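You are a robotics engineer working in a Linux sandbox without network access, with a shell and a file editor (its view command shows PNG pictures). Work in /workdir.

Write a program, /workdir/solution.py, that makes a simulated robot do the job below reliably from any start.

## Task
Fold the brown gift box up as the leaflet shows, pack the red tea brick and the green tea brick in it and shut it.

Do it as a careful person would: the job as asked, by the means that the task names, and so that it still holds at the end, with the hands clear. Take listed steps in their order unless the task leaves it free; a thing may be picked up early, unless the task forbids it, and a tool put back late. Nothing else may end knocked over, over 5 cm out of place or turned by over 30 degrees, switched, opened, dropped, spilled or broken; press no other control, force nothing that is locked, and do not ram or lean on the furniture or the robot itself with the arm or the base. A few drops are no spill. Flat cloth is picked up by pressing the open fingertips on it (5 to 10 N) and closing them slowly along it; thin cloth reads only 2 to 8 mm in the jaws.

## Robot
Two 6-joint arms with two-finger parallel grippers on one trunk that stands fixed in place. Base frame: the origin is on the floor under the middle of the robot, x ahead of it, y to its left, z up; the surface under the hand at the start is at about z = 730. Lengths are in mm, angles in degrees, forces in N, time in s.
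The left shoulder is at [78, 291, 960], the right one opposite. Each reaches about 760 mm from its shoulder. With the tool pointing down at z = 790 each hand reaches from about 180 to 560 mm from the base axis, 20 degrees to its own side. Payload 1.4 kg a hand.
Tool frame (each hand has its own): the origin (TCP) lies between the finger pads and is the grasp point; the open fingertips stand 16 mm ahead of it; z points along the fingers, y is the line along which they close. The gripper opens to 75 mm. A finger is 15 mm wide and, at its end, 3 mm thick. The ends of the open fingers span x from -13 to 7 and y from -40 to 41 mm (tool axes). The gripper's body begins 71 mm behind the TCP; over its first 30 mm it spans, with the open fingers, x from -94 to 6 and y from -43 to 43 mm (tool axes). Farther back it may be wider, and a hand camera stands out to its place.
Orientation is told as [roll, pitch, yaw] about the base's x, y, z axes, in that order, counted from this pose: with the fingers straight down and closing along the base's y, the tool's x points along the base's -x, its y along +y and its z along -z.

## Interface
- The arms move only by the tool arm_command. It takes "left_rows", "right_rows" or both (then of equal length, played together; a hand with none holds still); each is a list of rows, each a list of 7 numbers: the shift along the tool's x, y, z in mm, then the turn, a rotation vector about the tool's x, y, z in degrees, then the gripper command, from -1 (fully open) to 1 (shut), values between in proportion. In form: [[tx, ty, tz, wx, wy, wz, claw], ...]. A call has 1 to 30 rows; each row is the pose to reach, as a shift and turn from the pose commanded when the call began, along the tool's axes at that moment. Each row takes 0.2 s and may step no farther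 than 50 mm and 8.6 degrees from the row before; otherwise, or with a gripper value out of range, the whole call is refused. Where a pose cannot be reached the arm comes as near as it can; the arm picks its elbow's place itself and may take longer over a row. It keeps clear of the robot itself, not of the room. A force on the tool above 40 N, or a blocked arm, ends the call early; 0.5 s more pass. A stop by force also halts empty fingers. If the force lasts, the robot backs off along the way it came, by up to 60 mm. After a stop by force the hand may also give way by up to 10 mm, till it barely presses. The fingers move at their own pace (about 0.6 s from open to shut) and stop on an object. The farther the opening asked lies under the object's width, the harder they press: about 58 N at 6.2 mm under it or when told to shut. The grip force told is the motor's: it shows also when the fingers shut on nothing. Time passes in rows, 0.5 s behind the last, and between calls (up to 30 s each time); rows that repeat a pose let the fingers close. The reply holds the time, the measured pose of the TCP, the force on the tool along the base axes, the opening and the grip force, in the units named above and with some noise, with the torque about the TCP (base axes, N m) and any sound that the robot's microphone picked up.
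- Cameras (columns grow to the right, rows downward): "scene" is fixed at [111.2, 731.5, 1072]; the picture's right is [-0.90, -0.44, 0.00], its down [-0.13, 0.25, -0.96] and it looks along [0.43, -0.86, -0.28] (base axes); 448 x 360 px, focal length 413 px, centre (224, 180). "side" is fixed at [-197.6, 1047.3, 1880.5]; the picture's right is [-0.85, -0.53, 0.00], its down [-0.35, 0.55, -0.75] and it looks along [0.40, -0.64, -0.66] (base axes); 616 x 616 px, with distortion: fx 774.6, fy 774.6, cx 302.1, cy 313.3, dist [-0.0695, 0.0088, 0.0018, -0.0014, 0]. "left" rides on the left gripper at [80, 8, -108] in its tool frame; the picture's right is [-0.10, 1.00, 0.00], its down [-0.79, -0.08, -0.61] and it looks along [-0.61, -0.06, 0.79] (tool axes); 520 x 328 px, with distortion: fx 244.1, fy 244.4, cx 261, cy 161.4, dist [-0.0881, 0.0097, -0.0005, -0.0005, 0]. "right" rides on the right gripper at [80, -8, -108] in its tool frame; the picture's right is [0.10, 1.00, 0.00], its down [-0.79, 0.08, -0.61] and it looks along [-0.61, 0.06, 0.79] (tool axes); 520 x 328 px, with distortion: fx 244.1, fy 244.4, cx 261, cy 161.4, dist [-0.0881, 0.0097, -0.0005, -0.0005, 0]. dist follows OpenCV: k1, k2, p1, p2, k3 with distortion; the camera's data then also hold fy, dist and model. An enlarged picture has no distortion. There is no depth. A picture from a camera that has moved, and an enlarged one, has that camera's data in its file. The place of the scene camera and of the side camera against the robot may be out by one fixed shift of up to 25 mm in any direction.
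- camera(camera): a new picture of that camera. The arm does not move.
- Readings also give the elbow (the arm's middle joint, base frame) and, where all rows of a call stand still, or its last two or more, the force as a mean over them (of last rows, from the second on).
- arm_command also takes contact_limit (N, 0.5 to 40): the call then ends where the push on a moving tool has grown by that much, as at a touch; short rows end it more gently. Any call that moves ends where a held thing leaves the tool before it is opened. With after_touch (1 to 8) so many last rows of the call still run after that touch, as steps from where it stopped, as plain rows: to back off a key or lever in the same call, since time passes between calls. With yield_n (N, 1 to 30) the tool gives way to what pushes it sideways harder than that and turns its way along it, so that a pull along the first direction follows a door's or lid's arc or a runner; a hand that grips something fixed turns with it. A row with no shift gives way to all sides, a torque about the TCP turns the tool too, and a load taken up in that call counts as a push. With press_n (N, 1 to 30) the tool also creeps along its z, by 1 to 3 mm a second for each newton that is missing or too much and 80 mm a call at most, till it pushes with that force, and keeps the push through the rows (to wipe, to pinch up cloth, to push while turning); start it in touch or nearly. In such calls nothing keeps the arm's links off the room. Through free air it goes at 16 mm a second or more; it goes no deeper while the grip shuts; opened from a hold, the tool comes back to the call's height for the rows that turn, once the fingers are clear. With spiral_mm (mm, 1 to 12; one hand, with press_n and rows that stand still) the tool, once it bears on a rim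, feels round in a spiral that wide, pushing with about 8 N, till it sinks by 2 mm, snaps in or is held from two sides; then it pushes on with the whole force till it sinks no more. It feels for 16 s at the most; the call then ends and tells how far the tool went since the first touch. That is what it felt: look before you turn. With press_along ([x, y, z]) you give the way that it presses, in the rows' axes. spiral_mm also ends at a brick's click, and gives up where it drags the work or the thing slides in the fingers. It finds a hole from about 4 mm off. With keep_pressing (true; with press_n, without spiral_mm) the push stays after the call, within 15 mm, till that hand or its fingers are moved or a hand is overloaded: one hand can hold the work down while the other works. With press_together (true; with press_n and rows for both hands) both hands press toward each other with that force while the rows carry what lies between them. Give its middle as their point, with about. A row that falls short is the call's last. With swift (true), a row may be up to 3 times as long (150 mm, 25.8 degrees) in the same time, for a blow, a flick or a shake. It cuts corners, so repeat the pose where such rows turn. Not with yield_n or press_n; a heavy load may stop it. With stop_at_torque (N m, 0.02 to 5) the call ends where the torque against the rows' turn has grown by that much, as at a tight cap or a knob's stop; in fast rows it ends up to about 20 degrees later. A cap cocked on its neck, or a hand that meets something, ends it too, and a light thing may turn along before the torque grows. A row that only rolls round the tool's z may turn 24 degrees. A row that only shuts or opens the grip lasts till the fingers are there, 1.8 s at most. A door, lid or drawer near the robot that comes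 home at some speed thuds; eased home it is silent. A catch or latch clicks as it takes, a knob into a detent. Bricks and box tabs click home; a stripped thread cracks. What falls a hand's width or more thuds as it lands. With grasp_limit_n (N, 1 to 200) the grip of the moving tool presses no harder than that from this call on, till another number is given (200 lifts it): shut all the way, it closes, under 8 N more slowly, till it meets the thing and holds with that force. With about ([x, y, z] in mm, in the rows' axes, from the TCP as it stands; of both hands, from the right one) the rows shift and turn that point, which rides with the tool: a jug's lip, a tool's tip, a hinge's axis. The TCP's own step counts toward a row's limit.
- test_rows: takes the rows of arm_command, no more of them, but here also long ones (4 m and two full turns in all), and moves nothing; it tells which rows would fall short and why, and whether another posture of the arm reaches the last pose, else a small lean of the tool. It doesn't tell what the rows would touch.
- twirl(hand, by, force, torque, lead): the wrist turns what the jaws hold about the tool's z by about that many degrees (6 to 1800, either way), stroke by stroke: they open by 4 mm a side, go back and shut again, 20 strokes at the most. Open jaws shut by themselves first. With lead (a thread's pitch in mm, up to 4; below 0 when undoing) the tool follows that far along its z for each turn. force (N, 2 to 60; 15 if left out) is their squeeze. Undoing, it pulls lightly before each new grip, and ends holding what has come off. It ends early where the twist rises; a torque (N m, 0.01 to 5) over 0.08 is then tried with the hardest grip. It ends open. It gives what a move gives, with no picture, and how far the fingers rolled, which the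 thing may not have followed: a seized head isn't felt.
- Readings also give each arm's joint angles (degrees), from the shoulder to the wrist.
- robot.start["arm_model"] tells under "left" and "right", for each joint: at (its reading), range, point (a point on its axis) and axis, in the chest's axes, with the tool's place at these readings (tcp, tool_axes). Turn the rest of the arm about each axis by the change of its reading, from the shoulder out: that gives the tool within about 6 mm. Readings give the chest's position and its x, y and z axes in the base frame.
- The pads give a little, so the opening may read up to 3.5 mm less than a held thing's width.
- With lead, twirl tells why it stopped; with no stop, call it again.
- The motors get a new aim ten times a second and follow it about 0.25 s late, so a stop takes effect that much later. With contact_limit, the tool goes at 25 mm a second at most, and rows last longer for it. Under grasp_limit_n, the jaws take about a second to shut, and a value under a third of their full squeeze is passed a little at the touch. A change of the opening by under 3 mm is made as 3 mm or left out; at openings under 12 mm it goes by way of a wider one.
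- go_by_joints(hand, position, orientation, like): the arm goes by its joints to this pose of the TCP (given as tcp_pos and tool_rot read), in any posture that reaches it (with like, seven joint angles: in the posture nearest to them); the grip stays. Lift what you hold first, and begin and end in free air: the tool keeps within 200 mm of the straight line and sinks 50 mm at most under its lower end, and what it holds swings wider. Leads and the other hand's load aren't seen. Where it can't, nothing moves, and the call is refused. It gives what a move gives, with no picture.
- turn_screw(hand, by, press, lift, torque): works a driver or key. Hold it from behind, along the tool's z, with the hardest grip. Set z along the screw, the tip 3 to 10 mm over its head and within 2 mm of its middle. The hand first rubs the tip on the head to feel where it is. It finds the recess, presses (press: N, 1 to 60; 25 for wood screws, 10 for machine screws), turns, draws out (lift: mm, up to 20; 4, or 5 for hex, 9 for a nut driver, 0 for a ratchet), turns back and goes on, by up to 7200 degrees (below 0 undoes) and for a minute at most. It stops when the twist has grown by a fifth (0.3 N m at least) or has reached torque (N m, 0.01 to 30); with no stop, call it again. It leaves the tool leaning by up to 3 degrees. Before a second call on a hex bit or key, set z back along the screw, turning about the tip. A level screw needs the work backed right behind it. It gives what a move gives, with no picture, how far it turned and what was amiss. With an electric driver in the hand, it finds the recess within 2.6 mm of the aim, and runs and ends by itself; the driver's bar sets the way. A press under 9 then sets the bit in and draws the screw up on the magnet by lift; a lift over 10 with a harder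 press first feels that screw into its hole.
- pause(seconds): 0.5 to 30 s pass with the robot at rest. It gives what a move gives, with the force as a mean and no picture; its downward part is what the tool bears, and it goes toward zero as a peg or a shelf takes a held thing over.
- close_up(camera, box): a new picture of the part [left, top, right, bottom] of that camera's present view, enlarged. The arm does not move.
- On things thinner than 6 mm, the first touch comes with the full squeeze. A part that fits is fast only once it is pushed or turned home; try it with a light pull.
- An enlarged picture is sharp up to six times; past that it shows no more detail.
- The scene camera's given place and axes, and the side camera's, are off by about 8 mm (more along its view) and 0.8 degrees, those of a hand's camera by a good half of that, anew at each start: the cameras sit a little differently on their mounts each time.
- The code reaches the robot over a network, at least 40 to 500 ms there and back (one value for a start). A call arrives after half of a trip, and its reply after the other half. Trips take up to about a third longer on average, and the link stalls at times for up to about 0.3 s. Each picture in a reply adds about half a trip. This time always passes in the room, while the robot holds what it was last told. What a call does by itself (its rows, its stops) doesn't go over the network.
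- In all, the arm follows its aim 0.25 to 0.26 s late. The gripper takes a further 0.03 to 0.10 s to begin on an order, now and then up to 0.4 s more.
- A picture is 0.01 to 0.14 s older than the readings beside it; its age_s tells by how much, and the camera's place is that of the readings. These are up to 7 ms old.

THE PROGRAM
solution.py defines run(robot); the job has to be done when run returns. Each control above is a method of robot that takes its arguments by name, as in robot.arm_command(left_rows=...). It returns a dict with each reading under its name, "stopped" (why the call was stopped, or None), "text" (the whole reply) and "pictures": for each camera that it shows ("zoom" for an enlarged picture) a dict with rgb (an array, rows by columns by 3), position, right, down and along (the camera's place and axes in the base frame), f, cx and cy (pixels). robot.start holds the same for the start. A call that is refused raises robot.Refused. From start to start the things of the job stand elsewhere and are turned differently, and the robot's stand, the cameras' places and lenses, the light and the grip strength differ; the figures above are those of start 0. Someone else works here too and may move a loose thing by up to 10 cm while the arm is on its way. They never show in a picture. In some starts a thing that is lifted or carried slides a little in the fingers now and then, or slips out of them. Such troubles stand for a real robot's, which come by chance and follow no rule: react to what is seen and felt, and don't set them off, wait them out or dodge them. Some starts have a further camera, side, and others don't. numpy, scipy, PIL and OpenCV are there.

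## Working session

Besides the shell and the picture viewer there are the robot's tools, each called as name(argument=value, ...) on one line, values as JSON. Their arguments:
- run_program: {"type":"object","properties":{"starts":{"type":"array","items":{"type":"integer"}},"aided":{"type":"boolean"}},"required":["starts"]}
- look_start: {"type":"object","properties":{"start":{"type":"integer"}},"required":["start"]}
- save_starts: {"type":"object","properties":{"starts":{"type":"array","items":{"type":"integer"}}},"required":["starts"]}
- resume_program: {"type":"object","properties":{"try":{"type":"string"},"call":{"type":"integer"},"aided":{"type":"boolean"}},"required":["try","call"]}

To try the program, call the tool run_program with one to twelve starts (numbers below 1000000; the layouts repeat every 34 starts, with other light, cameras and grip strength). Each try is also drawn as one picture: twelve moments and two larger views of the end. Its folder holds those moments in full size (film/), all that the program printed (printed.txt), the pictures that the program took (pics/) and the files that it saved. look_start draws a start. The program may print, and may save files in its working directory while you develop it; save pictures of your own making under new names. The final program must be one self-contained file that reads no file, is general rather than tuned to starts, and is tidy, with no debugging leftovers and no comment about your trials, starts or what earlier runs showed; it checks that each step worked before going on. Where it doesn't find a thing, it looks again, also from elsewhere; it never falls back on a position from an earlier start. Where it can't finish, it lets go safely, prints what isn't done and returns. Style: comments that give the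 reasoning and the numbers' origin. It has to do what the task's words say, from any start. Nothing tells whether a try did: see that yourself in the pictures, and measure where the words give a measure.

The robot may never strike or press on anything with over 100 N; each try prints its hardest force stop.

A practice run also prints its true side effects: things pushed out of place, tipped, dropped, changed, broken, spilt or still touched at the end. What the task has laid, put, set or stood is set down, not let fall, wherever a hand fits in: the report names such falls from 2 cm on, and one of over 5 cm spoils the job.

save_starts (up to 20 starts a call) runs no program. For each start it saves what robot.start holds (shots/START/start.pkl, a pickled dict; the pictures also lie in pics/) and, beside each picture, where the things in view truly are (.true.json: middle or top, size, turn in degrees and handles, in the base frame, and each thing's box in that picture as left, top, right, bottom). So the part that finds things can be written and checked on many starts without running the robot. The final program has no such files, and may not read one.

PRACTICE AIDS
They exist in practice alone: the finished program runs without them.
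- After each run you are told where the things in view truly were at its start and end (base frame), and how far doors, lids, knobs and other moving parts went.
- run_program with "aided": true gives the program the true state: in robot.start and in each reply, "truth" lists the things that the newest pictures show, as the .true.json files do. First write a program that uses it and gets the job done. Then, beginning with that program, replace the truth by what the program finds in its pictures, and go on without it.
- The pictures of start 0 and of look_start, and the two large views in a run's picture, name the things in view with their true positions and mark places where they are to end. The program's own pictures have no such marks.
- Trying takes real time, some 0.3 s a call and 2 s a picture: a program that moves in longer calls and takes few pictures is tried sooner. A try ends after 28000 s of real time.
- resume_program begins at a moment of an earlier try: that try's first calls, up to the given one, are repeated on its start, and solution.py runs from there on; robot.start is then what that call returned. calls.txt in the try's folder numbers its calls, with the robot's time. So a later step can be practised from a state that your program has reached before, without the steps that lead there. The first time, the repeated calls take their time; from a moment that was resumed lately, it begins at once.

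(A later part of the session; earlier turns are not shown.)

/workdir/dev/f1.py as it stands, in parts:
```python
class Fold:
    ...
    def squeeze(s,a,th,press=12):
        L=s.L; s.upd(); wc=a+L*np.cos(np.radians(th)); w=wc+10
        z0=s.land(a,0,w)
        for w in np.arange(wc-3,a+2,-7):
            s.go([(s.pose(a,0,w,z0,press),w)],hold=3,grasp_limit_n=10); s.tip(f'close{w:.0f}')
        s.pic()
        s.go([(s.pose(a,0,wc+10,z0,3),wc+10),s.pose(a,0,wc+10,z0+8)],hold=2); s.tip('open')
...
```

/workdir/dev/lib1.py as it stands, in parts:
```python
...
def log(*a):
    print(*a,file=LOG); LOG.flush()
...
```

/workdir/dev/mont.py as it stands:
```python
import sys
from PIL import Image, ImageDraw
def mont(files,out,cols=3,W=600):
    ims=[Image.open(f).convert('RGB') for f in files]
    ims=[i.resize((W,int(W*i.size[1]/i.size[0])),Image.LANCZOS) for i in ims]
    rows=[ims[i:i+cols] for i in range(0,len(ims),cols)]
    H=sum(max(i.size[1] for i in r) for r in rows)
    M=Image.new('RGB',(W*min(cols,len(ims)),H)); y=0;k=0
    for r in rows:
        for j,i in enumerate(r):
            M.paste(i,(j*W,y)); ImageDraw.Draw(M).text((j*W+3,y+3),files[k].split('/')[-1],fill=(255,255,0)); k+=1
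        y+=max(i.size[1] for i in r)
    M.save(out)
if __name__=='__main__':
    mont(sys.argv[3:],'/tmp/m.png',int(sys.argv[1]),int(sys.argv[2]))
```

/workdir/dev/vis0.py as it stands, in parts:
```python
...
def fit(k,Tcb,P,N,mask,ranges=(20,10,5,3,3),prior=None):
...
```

```bash
cd /workdir; cat dev/f1.py; cat dev/e9.py; cat dev/e10.py; cat dev/mk.sh dev/last.sh; ls start0 start0/pics; cat shots/0/pics/000_side.true.json | head -80
```

```text
class Fold:
    def __init__(s,b,h,F,L,flip=0,lean=0):
        s.b,s.h,s.F,s.L,s.flip,s.lean=b,h,F,L,flip,lean; s.sg=-1 if flip else 1; s.upd(); s.emin=65
    def upd(s): s.Tb=box_pose_now(s.b); s.G=s.Tb@s.F
    def R(s,r): return rot((1,0,0),-r)@rot((0,1,0),s.lean)@rpy(0,0,180*s.flip)
    def go(s,way,**k): return s.b.go(**{s.h:way},**k)
    def pose(s,a,r,w,z,f=0):
        M=s.G@at((0,a,z),s.R(r),(0,s.sg*w/2,16))
        return loaded(s.h,M,ap(s.G,V(0,a,0)),V(0,0,-f))
    def tip(s,tag):
        b,h=s.b,s.h; M=inv(s.G)@b.true(h); b.st(tag,h,'tip',f1(ap(M,V(0,s.sg*b.r[h+'_gripper_width']/2,16))),'r%.1f'%np.degrees(np.arctan2(-M[1,2],-M[2,2])))
    def pic(s): s.b.zoom_at(s.h,ap(s.G,V(0,-10,10)),130)
    def land(s,a,r0,w,look=False):
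        s.go([(s.pose(a,r0,w,16),w)],hold=3)
        if look: s.b.look(s.h,s.Tb)
        s.go([s.pose(a,r0,w,-3)],step=4,hold=1); s.tip('down')
        return ap(inv(s.G)@s.b.true(s.h),V(0,s.sg*w/2,16))[2]
    def pinch(s,a,th,rho,press=14,grip=7,look=False,r0=-5):
        L=s.L; s.upd(); t=np.radians(th); wc=a+L*np.cos(t); hh=L*np.sin(t); w=min(75,wc+8); r0=r0 if th<5 else 0
        z0=s.land(a,r0,w,look)
        s.go([(s.pose(a,r0,wc,z0,press),0)],hold=4,grasp_limit_n=grip); s.tip('shut')
        wc=s.b.r[s.h+'_gripper_width']; a2=wc+2-L*np.cos(t); log('a',a2)
        if a2<5: a=ap(inv(s.G)@s.b.true(s.h),V(0,s.sg*wc/2,16))[1]
        for r in np.arange(10,rho+1,10):
            rr=np.radians(r); wr=a2*np.cos(rr)+np.sqrt(max(0,L*L-(hh+a2*np.sin(rr))**2))-3
            s.go([s.pose(a,r,wr,z0,press)],turn=1.5 if th<5 else .6,hold=1); s.tip(f'roll{r} w{wr:.1f}')
        s.pic(); w=min(75,wc+10)
        s.go([(s.pose(a,r,wr+6,z0,press*.5),wr+6),(s.pose(a,r*.5,w,z0,press*.5),w),(s.pose(a,0,w,z0,3),w),s.pose(a,0,w,z0+10)],turn=4,hold=1); s.tip('open')
    def squeeze(s,a,th,press=12):
        L=s.L; s.upd(); wc=a+L*np.cos(np.radians(th)); w=wc+10
        z0=s.land(a,0,w)
        for w in np.arange(wc-3,a+2,-7):
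            s.go([(s.pose(a,0,w,z0,press),w)],hold=3,grasp_limit_n=10); s.tip(f'close{w:.0f}')
        s.pic()
        s.go([(s.pose(a,0,wc+10,z0,3),wc+10),s.pose(a,0,wc+10,z0+8)],hold=2); s.tip('open')
    def face(s,th,to,d=12):
        s.upd(); e=min(90,max(th,s.emin)); 
        def P(e,d,off=0): 
            u=V(0,-np.cos(np.radians(e)),np.sin(np.radians(e))); n=V(0,u[2],-u[1])
            return s.G@at(V(0,0,1.4)+d*u+off*n,s.R(e-90))
        off=-(s.L+d)/2*np.sin(np.radians(e-th))
        s.go([(s.pose(15,0,60,55),60),(P(e,60,off),30),P(e,d+3,off)],hold=2); s.tip('astride')
        s.go([(P(e,d,0),0)],hold=5,grasp_limit_n=25,step=2); s.tip('grasp'); s.pic()
        for q in (90,100,to): s.go([P(x,d) for x in np.linspace(e,q,4)[1:]],hold=2,turn=4); e=q; s.tip(f'to{q}')
        s.pic()
        s.go([P(x,d) for x in np.linspace(e,90,4)[1:]],hold=1,turn=4); s.go([(P(90,d),24)],hold=4); s.tip('open'); s.go([P(90,80)],hold=2); s.tip('up')
    def bite(s,th,e,to):
        s.upd(); L=s.L; t=np.radians(th); E=V(0,-L*np.cos(t),1.4+L*np.sin(t)); w=22
        U=lambda e:(V(0,-np.cos(np.radians(e)),np.sin(np.radians(e))),V(0,np.sin(np.radians(e)),np.cos(np.radians(e))))
        u,n=U(e); R=s.R(e-90); low=lambda p,dz=0: s.G@at(p+V(0,0,dz),R,(0,-s.sg*w/2,16))
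        out=V(0,E[1]-14,0)
        s.go([(s.pose(-10,0,w,50),w),low(out,40),low(out,10)],hold=2); s.go([low(out,-6)],step=3,hold=1); s.tip('table')
        tipat=lambda: ap(inv(s.G)@s.b.true(s.h),V(0,-s.sg*w/2,16)); z0=tipat()[2]; log(z0)
        depth=min(22,(E[2]-1.4-3)/u[2]); end=E-n*1.2-u*depth+V(0,0,z0-1.5); start=E+6*u-n*w/2+V(0,0,z0-1.5)
        s.go([low(out,z0+8),low(start)],hold=2,step=5); err=tipat()-start; s.go([low(start-err)],hold=2); log(f1(start),f1(tipat()))
        s.go([low(end-err+V(0,2,0))],hold=2,step=3); log(f1(end),f1(tipat())); s.tip('under'); s.pic()
        d=L-depth; P=lambda e: s.G@at(V(0,0,1.4+z0-1.5)+d*U(e)[0],s.R(e-90))
        s.go([(s.b.aim(s.h),0)],hold=3,grasp_limit_n=45); s.tip('bit')
        s.go([P(e)],hold=2,step=3); s.tip('aligned'); s.pic()
        for q in (70,90,100,to): s.go([P(x) for x in np.linspace(e,q,5)[1:]],hold=2,turn=4); e=q; s.tip(f'to{q}')
        s.pic()
        s.go([P(x) for x in np.linspace(e,88,4)[1:]],hold=1,turn=4); s.tip('back'); s.go([(P(88),24)],hold=4); s.tip('open'); s.go([shift(P(88),(0,0,60))],hold=2); s.tip('up')
def drag(b,h,Tb,p,d,press=12):
    R=Tb[:3,:3]@rpy(0,0,0); P=ap(Tb,V(*p,0))
    b.go(**{h:[(at(P+V(0,0,70),R),75),at(P+V(0,0,15),R)]},hold=2); b.go(**{h:at(P+V(0,0,-3),R)},step=4,hold=1); b.st('drag0',h)
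    b.go(**{h:at(P+V(*d,-5),R)},step=8,hold=2); b.st('drag1',h,f1(b.true(h)[:3,3]-P))
    b.go(**{h:[shift(b.true(h),(0,0,0)),shift(b.true(h),(0,0,70))]},hold=1); b.st('drag2',h)
def box_pose_now(b):
    t=b.truth['box']; y=t['yaw']+90
    if not hasattr(b,'y0'): b.T0=box_pose(b.truth); b.y0=(t['yaw'],V(*t['centre']))
    M=T(rot((0,0,1),t['yaw']-b.y0[0])@b.T0[:3,:3],b.T0[:3,3]+(V(*t['centre'])-b.y0[1])*[1,1,0]); return M
def hold(b,h,Tb,p,R,F=18,w=40):
    P=ap(Tb,V(*p,2.8)); R=Tb[:3,:3]@R
    b.go(**{h:[(at(P+V(0,0,80),R),w),at(P+V(0,0,12),R)]},hold=1)
    b.go(**{h:loaded(h,at(P+V(0,0,1.5),R),P,V(0,0,-F))},step=4,hold=1); b.st('hold',h)
def run(robot):
    b=Bot(robot); b.cam('scene'); b.cam('right'); Tb=box_pose_now(b); ang=lambda k:b.truth[k]['now']
    b.go(left=(Tb@at((0,120,140),rpy(0,0,0)),75),right=(Tb@at((0,-100,120),rpy(0,0,0)),75),hold=3); b.calibrate('left'); b.calibrate('right'); b.look('right',Tb); b.look('left',Tb)
    f=Fold(b,'right',T(np.eye(3),(0,-81.5,0)),39.4); h='right'
    hold(b,'left',Tb,(0,55),rpy(-20,0,0),w=0); w=0
    low=lambda y,z,r: f.G@at((0,y,z),f.R(r),(0,2,16))
    tipat=lambda: ap(inv(f.G)@b.true(h),V(0,2,16))
    f.go([(low(-40,60,-40),0),low(-40,20,-40)],hold=2)
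    def arc(th,r=29,F=0):
        t=np.radians(th); p=V(0,-r*np.cos(t)-2*np.sin(t),1.4+r*np.sin(t)-2*np.cos(t)); M=low(p[1],p[2],np.interp(th,(45,120),(-40,-15)))
        return loaded(h,M,ap(f.G,p),f.G[:3,:3]@V(0,np.sin(t),np.cos(t))*F)
    cur=45
    for th,wait in ((70,0),(106,1),(106,25),(130,1),(130,25),(150,1),(170,1),(170,25)):
        f.go([arc(x,F=7) for x in np.linspace(cur,th,8)],hold=2); b.st(f'push{th}',None,f1(tipat()))
        if wait>1: b.note(robot.pause(seconds=wait)); b.st('waited',h)
        if wait:
            b.cam('scene') if th==170 else 0
            f.go([arc(x) for x in np.linspace(th,45,8)],hold=2); b.st('rest',h); cur=45
        else: cur=th
RESUME='018_start21'
def run(robot):
    b=Bot(robot); f=Fold(b,'right',T(np.eye(3),(0,-81.5,0)),39.4); h='right'
    low=lambda y,z,r: f.G@at((0,y,z),f.R(r),(0,2,16))
    tipat=lambda: ap(inv(f.G)@b.true(h),V(0,2,16))
    def arc(th,r=22,F=0):
        t=np.radians(th); p=V(0,-r*np.cos(t)-2*np.sin(t),1.4+r*np.sin(t)-2*np.cos(t)); M=low(p[1],p[2],np.interp(th,(45,120,160),(-40,-15,-5)))
        return loaded(h,M,ap(f.G,p),f.G[:3,:3]@V(0,np.sin(t),np.cos(t))*F)
    cur=45
    for th,wait in ((100,0),(120,0),(135,0),(150,1),(150,0),(165,0),(180,1),(180,20),(180,30)):
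        f.go([arc(x,F=5) for x in np.linspace(cur,th,8)],hold=2); b.st(f'push{th}',h,f1(tipat()))
        if wait>1: b.note(robot.pause(seconds=wait)); b.st('waited',h)
        if wait:
            b.cam('left') if th==180 else 0
            f.go([arc(x) for x in np.linspace(th,60,8)],hold=2); b.st('rest',h); cur=60
        else: cur=th
    b.note(robot.pause(seconds=30)); b.st('later',h)
cd /workdir; cat dev/vis0.py dev/kin.py dev/tips.py dev/lib1.py dev/model.py "${@/#/dev/}" > solution.py; python3 -m py_compile solution.py
#!/bin/bash
# usage: last.sh [cols width nlast]
cd /workdir; d=$(ls -d runs/* | sort -V | tail -1); echo $d; cat $d/log.txt; tail -5 $d/printed.txt
python3 dev/mont.py ${1:-3} ${2:-520} $(ls $d/pics/*.png | grep -v /000_ | tail -${3:-9})
start0:
pics

start0/pics:
000_left.json
000_left.png
000_right.json
000_right.png
000_scene.json
000_scene.png
000_side.json
000_side.png
{"time_s": 0.0, "things": [{"name": "brown gift box", "centre": [387.0, 59.0, 731.0], "size": [163.0, 133.0, 3.0], "yaw": -91.0, "tilt": 0, "foot_top_z": [730.0, 733.0], "box": [272, 339, 368, 412]}, {"name": "red tea brick", "centre": [427.0, 240.0, 741.0], "size": [48.0, 85.0, 22.0], "yaw": -72.0, "tilt": 0, "foot_top_z": [730.0, 752.0], "box": [230, 404, 279, 436]}, {"name": "brown gift box inside", "top": [389.0, 59.0, 733.0], "size": [136.0, 96.0], "yaw": -91.0}, {"name": "green tea brick", "centre": [433.0, -203.0, 741.0], "size": [48.0, 85.0, 22.0], "yaw": 52.0, "tilt": 0, "foot_top_z": [730.0, 752.0], "box": [353, 280, 379, 312]}, {"name": "brown gift box right front ear", "centre": [298.0, -41.0, 731.0], "handles": [[280.0, -36.0, 731.0]], "moves": "turns", "axis": [0.02, 1.0, 0.0], "pivot": [322.0, -42.0, 731.0], "now": -0.0, "shut_open": [90.0, 0.0], "box": [368, 352,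 394, 371]}, {"name": "brown gift box right side", "centre": [385.0, -43.0, 731.0], "moves": "turns", "axis": [-1.0, 0.02, 0.0], "pivot": [385.0, -23.0, 731.0], "now": 0.0, "shut_open": [90.0, 0.0], "box": [316, 333, 376, 362]}, {"name": "brown gift box front wall", "centre": [301.0, 60.0, 731.0], "moves": "turns", "axis": [0.02, 1.0, 0.0], "pivot": [320.0, 60.0, 731.0], "now": -0.0, "shut_open": [90.0, 0.0], "box": [327, 363, 385, 420]}, {"name": "brown gift box wall top", "centre": [278.0, 61.0, 731.0], "moves": "turns", "axis": [0.02, 1.0, 0.0], "pivot": [281.0, 61.0, 731.0], "now": -0.0, "shut_open": [90.0, 0.0], "box": [345, 371, 386, 420]}, {"name": "brown gift box right back ear", "centre": [471.0, -44.0, 731.0], "handles": [[487.0, -40.0, 731.0]], "moves": "turns", "axis": [-0.02, -1.0, 0.0], "pivot": [448.0, -44.0, 731.0], "now": 0.0, "shut_open": [90.0, 0.0], "box": [300, 325, 322, 339]}, {"name": "brown gift box inner wall", "centre": [255.0, 61.0, 731.0], "handles": [[244.0, 61.0, 731.0]], "moves": "turns", "axis": [0.02, 1.0, 0.0], "pivot": [275.0, 61.0, 731.0], "now": 0.0, "shut_open": [90.0, 0.0], "box": [348, 372, 396, 427]}, {"name": "brown gift box left front ear", "centre": [301.0, 161.0, 731.0], "handles": [[283.0, 153.0, 731.0]], "moves": "turns", "axis": [0.02, 1.0, 0.0], "pivot": [326.0, 162.0, 731.0], "now": -0.0, "shut_open": [90.0, 0.0], "box": [316, 412, 347, 431]}, {"name": "brown gift box back wall", "centre": [473.0, 57.0, 731.0], "moves": "turns", "axis": [-0.02, -1.0, 0.0], "pivot": [454.0, 57.0, 731.0], "now": -0.0, "shut_open": [90.0, 0.0], "box": [257, 333, 315, 385]}, {"name": "brown gift box left side", "centre": [389.0, 160.0, 731.0], "moves": "turns", "axis": [1.0, -0.02, 0.0], "pivot": [389.0, 140.0, 731.0], "now": 0.0, "shut_open":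 [90.0, 0.0], "box": [262, 386, 326, 424]}, {"name": "brown gift box right lid wing", "centre": [555.0, -36.0, 731.0], "handles": [[563.0, -45.0, 731.0]], "moves": "turns", "axis": [-1.0, 0.02, 0.0], "pivot": [553.0, -22.0, 731.0], "now": 0.0, "shut_open": [90.0, 0.0], "box": [256, 310, 297, 334]}, {"name": "brown gift box lid", "centre": [554.0, 55.0, 731.0], "moves": "turns", "axis": [-0.02, -1.0, 0.0], "pivot": [493.0, 57.0, 731.0], "now": 0.0, "shut_open": [90.0, 0.0], "box": [211, 314, 299, 377]}, {"name": "brown gift box left back ear", "centre": [474.0, 158.0, 731.0], "handles": [[490.0, 149.0, 731.0]], "moves": "turns", "axis": [-0.02, -1.0, 0.0], "pivot": [452.0, 159.0, 731.0], "now": 0.0, "shut_open": [90.0, 0.0], "box": [247, 377, 273, 397]}]}
```

View /workdir/start0/pics/000_side.png

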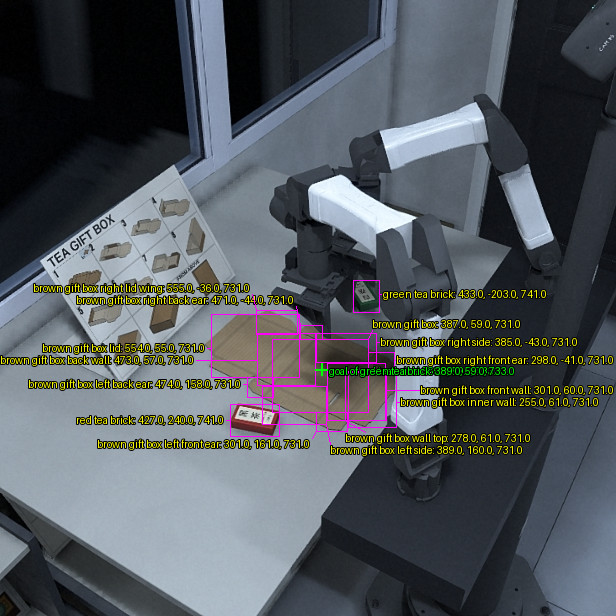

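```bash
cd /workdir; ls pics runs/003_start0/pics runs/004_start0/pics | head -80; cat runs/019_start21/log.txt; cat runs/018_start21/log.txt
```

```text
pics:

runs/003_start0/pics:
000_left.json
000_left.png
000_right.json
000_right.png
000_scene.json
000_scene.png
000_side.json
000_side.png
001_zoom.json
001_zoom.png
002_zoom.json
002_zoom.png
003_zoom.json
003_zoom.png
004_zoom.json
004_zoom.png
005_zoom.json
005_zoom.png
006_zoom.json
006_zoom.png
007_zoom.json
007_zoom.png

runs/004_start0/pics:
000_left.json
000_left.png
000_right.json
000_right.png
000_scene.json
000_scene.png
000_side.json
000_side.png
004_left.json
004_left.png
005_right.json
005_right.png
006_scene.json
006_scene.png
007_side.json
007_side.png
008_zoom.json
008_zoom.png
009_zoom.json
009_zoom.png
013_zoom.json
013_zoom.png
014_zoom.json
014_zoom.png
resumed 104.1 104.1
push100 t107 r:F[-3 -3 0] w0.0 g11 B[404 5]1 RS=95 [-2.6 4.9 28.2]
push120 t110 r:F[-2 -4 3] w0.0 g12 B[404 5]1 RS=112 [-3.1 12.0 26.4]
push135 t113 r:F[-2 -4 4] w0.0 g11 B[404 5]1 RS=121 [-2.4 13.0 21.7]
push150 t116 r:F[-1 -4 6] w0.0 g12 B[404 5]1 RS=134 [-2.4 16.3 18.8]
rest t119 r:F[0 0 -0] w0.0 g12 B[404 5]1 RS=75
push150 t122 r:F[-1 -3 10] w0.0 g11 B[404 5]1 RS=138 RFE=-6 RBE=-6 [0.4 22.0 21.6]
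push165 t124 r:F[1 -3 15] w0.0 g12 B[404 5]1 RS=145 RFE=-24 RBE=-24 [-0.1 23.5 18.3]
push180 t127 r:F[1 -2 18] w0.0 g12 B[404 5]1 RS=154 RFE=-55 RBE=-55 [0.0 25.3 14.0]
rest t131 r:F[0 -1 0] w0.0 g12 B[404 5]1 RS=90 RFE=-34 RBE=-34
push180 t134 r:F[1 -0 16] w0.0 g11 B[404 5]1 RS=160 RFE=-74 RBE=-74 [4.1 28.4 12.7]
waited t154 r:F[1 -1 16] w0.0 g11 B[404 5]1 RS=160 RFE=-78 RBE=-78
rest t158 r:F[0 -0 1] w0.0 g12 B[404 4]1 RS=96 RFE=-44 RBE=-44
push180 t161 r:F[2 -1 15] w0.0 g11 B[404 4]1 RS=160 RFE=-76 RBE=-76 [2.9 29.0 13.0]
waited t192 r:F[2 -1 16] w0.0 g11 B[403 4]1 RS=160 RFE=-78 RBE=-78
rest t195 r:F[0 -0 0] w0.0 g11 B[403 4]1 RS=96 RFE=-45 RBE=-45
later t226 r:F[-0 -0 0] w0.0 g12 B[403 4]1 RS=96 RFE=-45 RBE=-45
cal left 0.11 [0.9 6.3 -2.7]
cal right 0.23 [4.5 0.8 -3.5]
look right 134 0.10 [-2.7 6.2 1.4] [1.3 -3.6 2.5]
look left 117 0.08 [3.9 2.3 10.6] [-3.5 0.8 5.6]
hold t92 l:F[2 4 30] w0.0 g46 B[405 5]1 RS=56
push70 t98 l:F[3 4 30] w0.0 g46 r:F[-0 -2 -1] w0.0 g12 B[404 5]1 RS=79 [-3.1 -2.4 34.6]
push106 t101 l:F[3 4 30] w0.0 g46 r:F[-3 -4 2] w0.0 g11 B[404 5]1 RS=108 [-1.6 13.7 35.7]
rest t104 r:F[-0 -0 1] w0.0 g11 B[404 5]1 RS=59
push106 t107 l:F[2 4 29] w0.0 g45 r:F[-2 -3 1] w0.0 g11 B[404 5]1 RS=109 [-0.3 14.0 36.0]
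waited t133 r:F[-1 -3 2] w0.0 g12 B[404 5]1 RS=110
rest t136 r:F[-0 -0 1] w0.0 g12 B[404 5]1 RS=65
push130 t139 l:F[2 4 29] w0.0 g46 r:F[-1 -2 3] w0.0 g12 B[404 5]1 RS=133 [3.1 26.9 30.0]
rest t142 r:F[0 0 1] w0.0 g11 B[404 5]1 RS=72
push130 t144 l:F[2 4 29] w0.0 g46 r:F[-2 -1 0] w0.0 g12 B[404 5]1 RS=72 [1.2 27.5 29.5]
waited t170 r:F[-1 -0 0] w0.0 g11 B[404 4]2 RS=72
rest t173 r:F[-1 0 2] w0.0 g11 B[404 4]2 RS=34
push150 t176 l:F[2 4 30] w0.0 g46 r:F[-2 -1 1] w0.0 g12 B[404 4]2 RS=55 [-0.0 29.9 18.9]
rest t179 r:F[-1 1 2] w0.0 g11 B[404 4]2 RS=35
push170 t182 l:F[2 4 29] w0.0 g46 r:F[-0 -0 0] w0.0 g12 B[404 4]2 RS=55 [-2.1 28.2 8.1]
rest t186 r:F[-0 0 1] w0.0 g12 B[404 4]2 RS=33
push170 t189 l:F[2 3 30] w0.0 g46 r:F[-2 -1 0] w0.0 g11 B[404 4]2 RS=54 [-2.7 26.5 8.0]
waited t215 r:F[-1 -0 0] w0.0 g12 B[404 3]2 RS=54
rest t219 r:F[-1 1 1] w0.0 g11 B[404 3]2 RS=36
```

```bash
cd /workdir; python3 dev/mont.py 3 620 runs/003_start0/pics/00[1-6]_zoom.png
```

```text
(no output)
```

View /tmp/m.png

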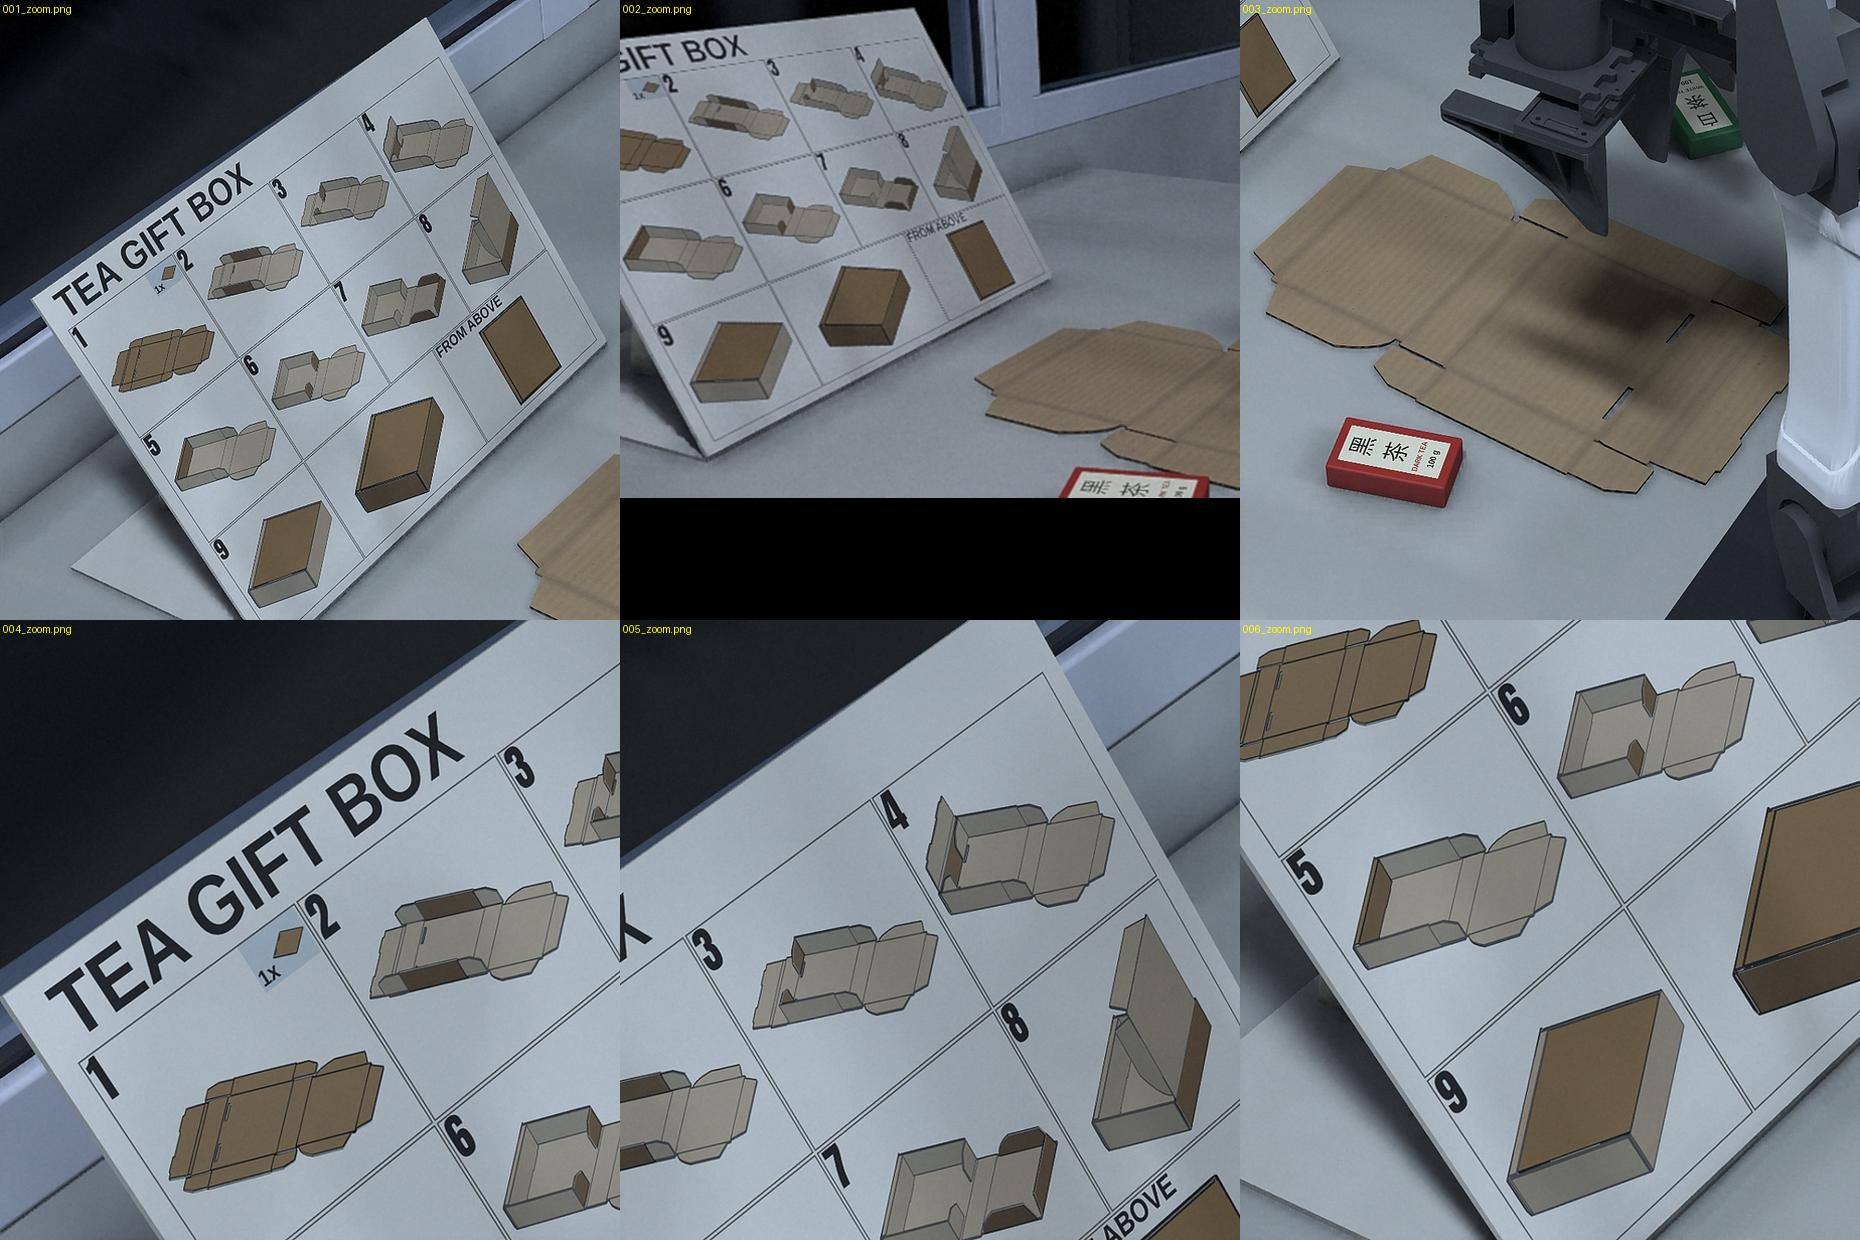

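```bash
cd /workdir
python3 dev/mont.py 6 320 $(for i in $(seq 0 33); do echo shots/$i/pics/000_right.png; done)
```

```text
(no output)
```

View /tmp/m.png

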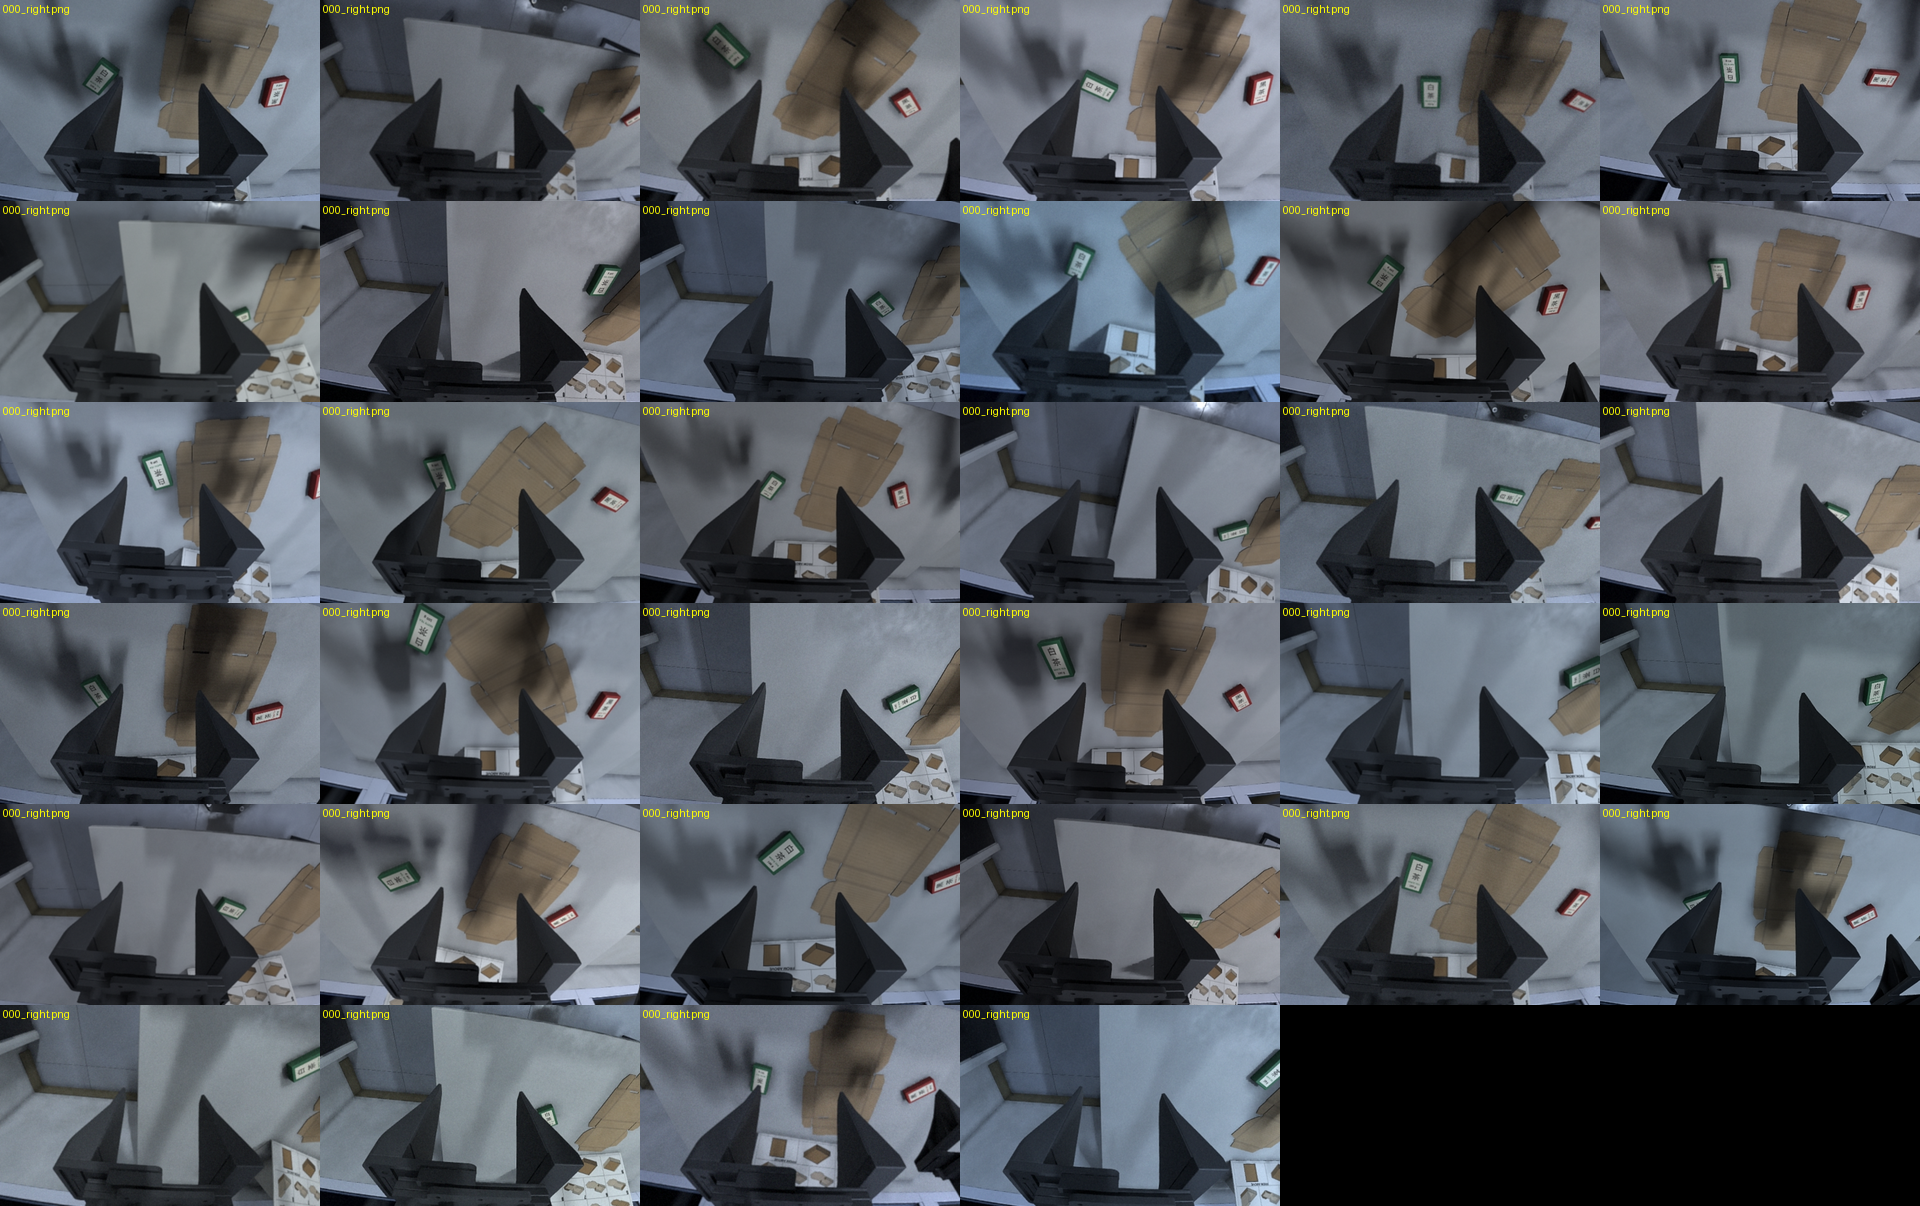

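```bash
cd /workdir; ls runs/01[6-9]*/pics/*.png | grep -v /000_ | tr '\n' ' '; cat > /tmp/c.py <<'E'
import cv2,numpy as np,sys
out=[]
for f in sys.argv[1:]:
    im=cv2.imread(f); im=cv2.resize(im,(480,303),interpolation=cv2.INTER_AREA)
    g=np.log(cv2.GaussianBlur(im.astype('f4'),(0,0),.8)+6)
    rb=g[...,2]-g[...,0]; rg=g[...,2]-g[...,1]
    rb0=np.percentile(rb,30)
    v=lambda a,lo,hi: cv2.applyColorMap(np.clip((a-lo)/(hi-lo)*255,0,255).astype('u1'),cv2.COLORMAP_TURBO)
    out.append(np.hstack([im,v(rb-rb0,-.2,.8)]))
if len(out)%2: out.append(out[0]*0)
cv2.imwrite('/tmp/m.png',np.vstack([np.hstack(out[i:i+2]) for i in range(0,len(out),2)]))
E
python3 /tmp/c.py shots/9/pics/000_right.png shots/4/pics/000_right.png shots/29/pics/000_right.png $(ls runs/016*/pics/*zoom.png | tail -3) $(ls runs/018*/pics/*_left.png | tail -1) $(ls runs/018*/pics/*_right.png | tail -1) $(ls runs/019*/pics/*_left.png | tail -1) $(ls runs/018*/pics/*_scene.png | tail -1)
```

```text
runs/016_start21/pics/002_zoom.png runs/016_start21/pics/003_zoom.png runs/016_start21/pics/004_right.png runs/016_start21/pics/007_right.png runs/016_start21/pics/014_zoom.png runs/016_start21/pics/025_zoom.png runs/016_start21/pics/035_zoom.png runs/016_start21/pics/039_zoom.png runs/016_start21/pics/045_zoom.png runs/016_start21/pics/060_left.png runs/016_start21/pics/063_left.png runs/016_start21/pics/071_zoom.png runs/016_start21/pics/073_scene.png runs/017_start21/pics/002_zoom.png runs/017_start21/pics/003_zoom.png runs/017_start21/pics/004_right.png runs/017_start21/pics/007_right.png runs/017_start21/pics/014_zoom.png runs/017_start21/pics/020_left.png runs/017_start21/pics/026_right.png runs/017_start21/pics/036_zoom.png runs/017_start21/pics/058_scene.png runs/017_start21/pics/064_scene.png runs/018_start21/pics/051_scene.png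 runs/018_start21/pics/052_right.png runs/018_start21/pics/054_zoom.png runs/018_start21/pics/055_zoom.png runs/018_start21/pics/057_right.png runs/018_start21/pics/058_left.png runs/018_start21/pics/083_scene.png runs/018_start21/pics/088_scene.png runs/019_start21/pics/081_left.png runs/019_start21/pics/087_left.png runs/019_start21/pics/092_left.png 
```

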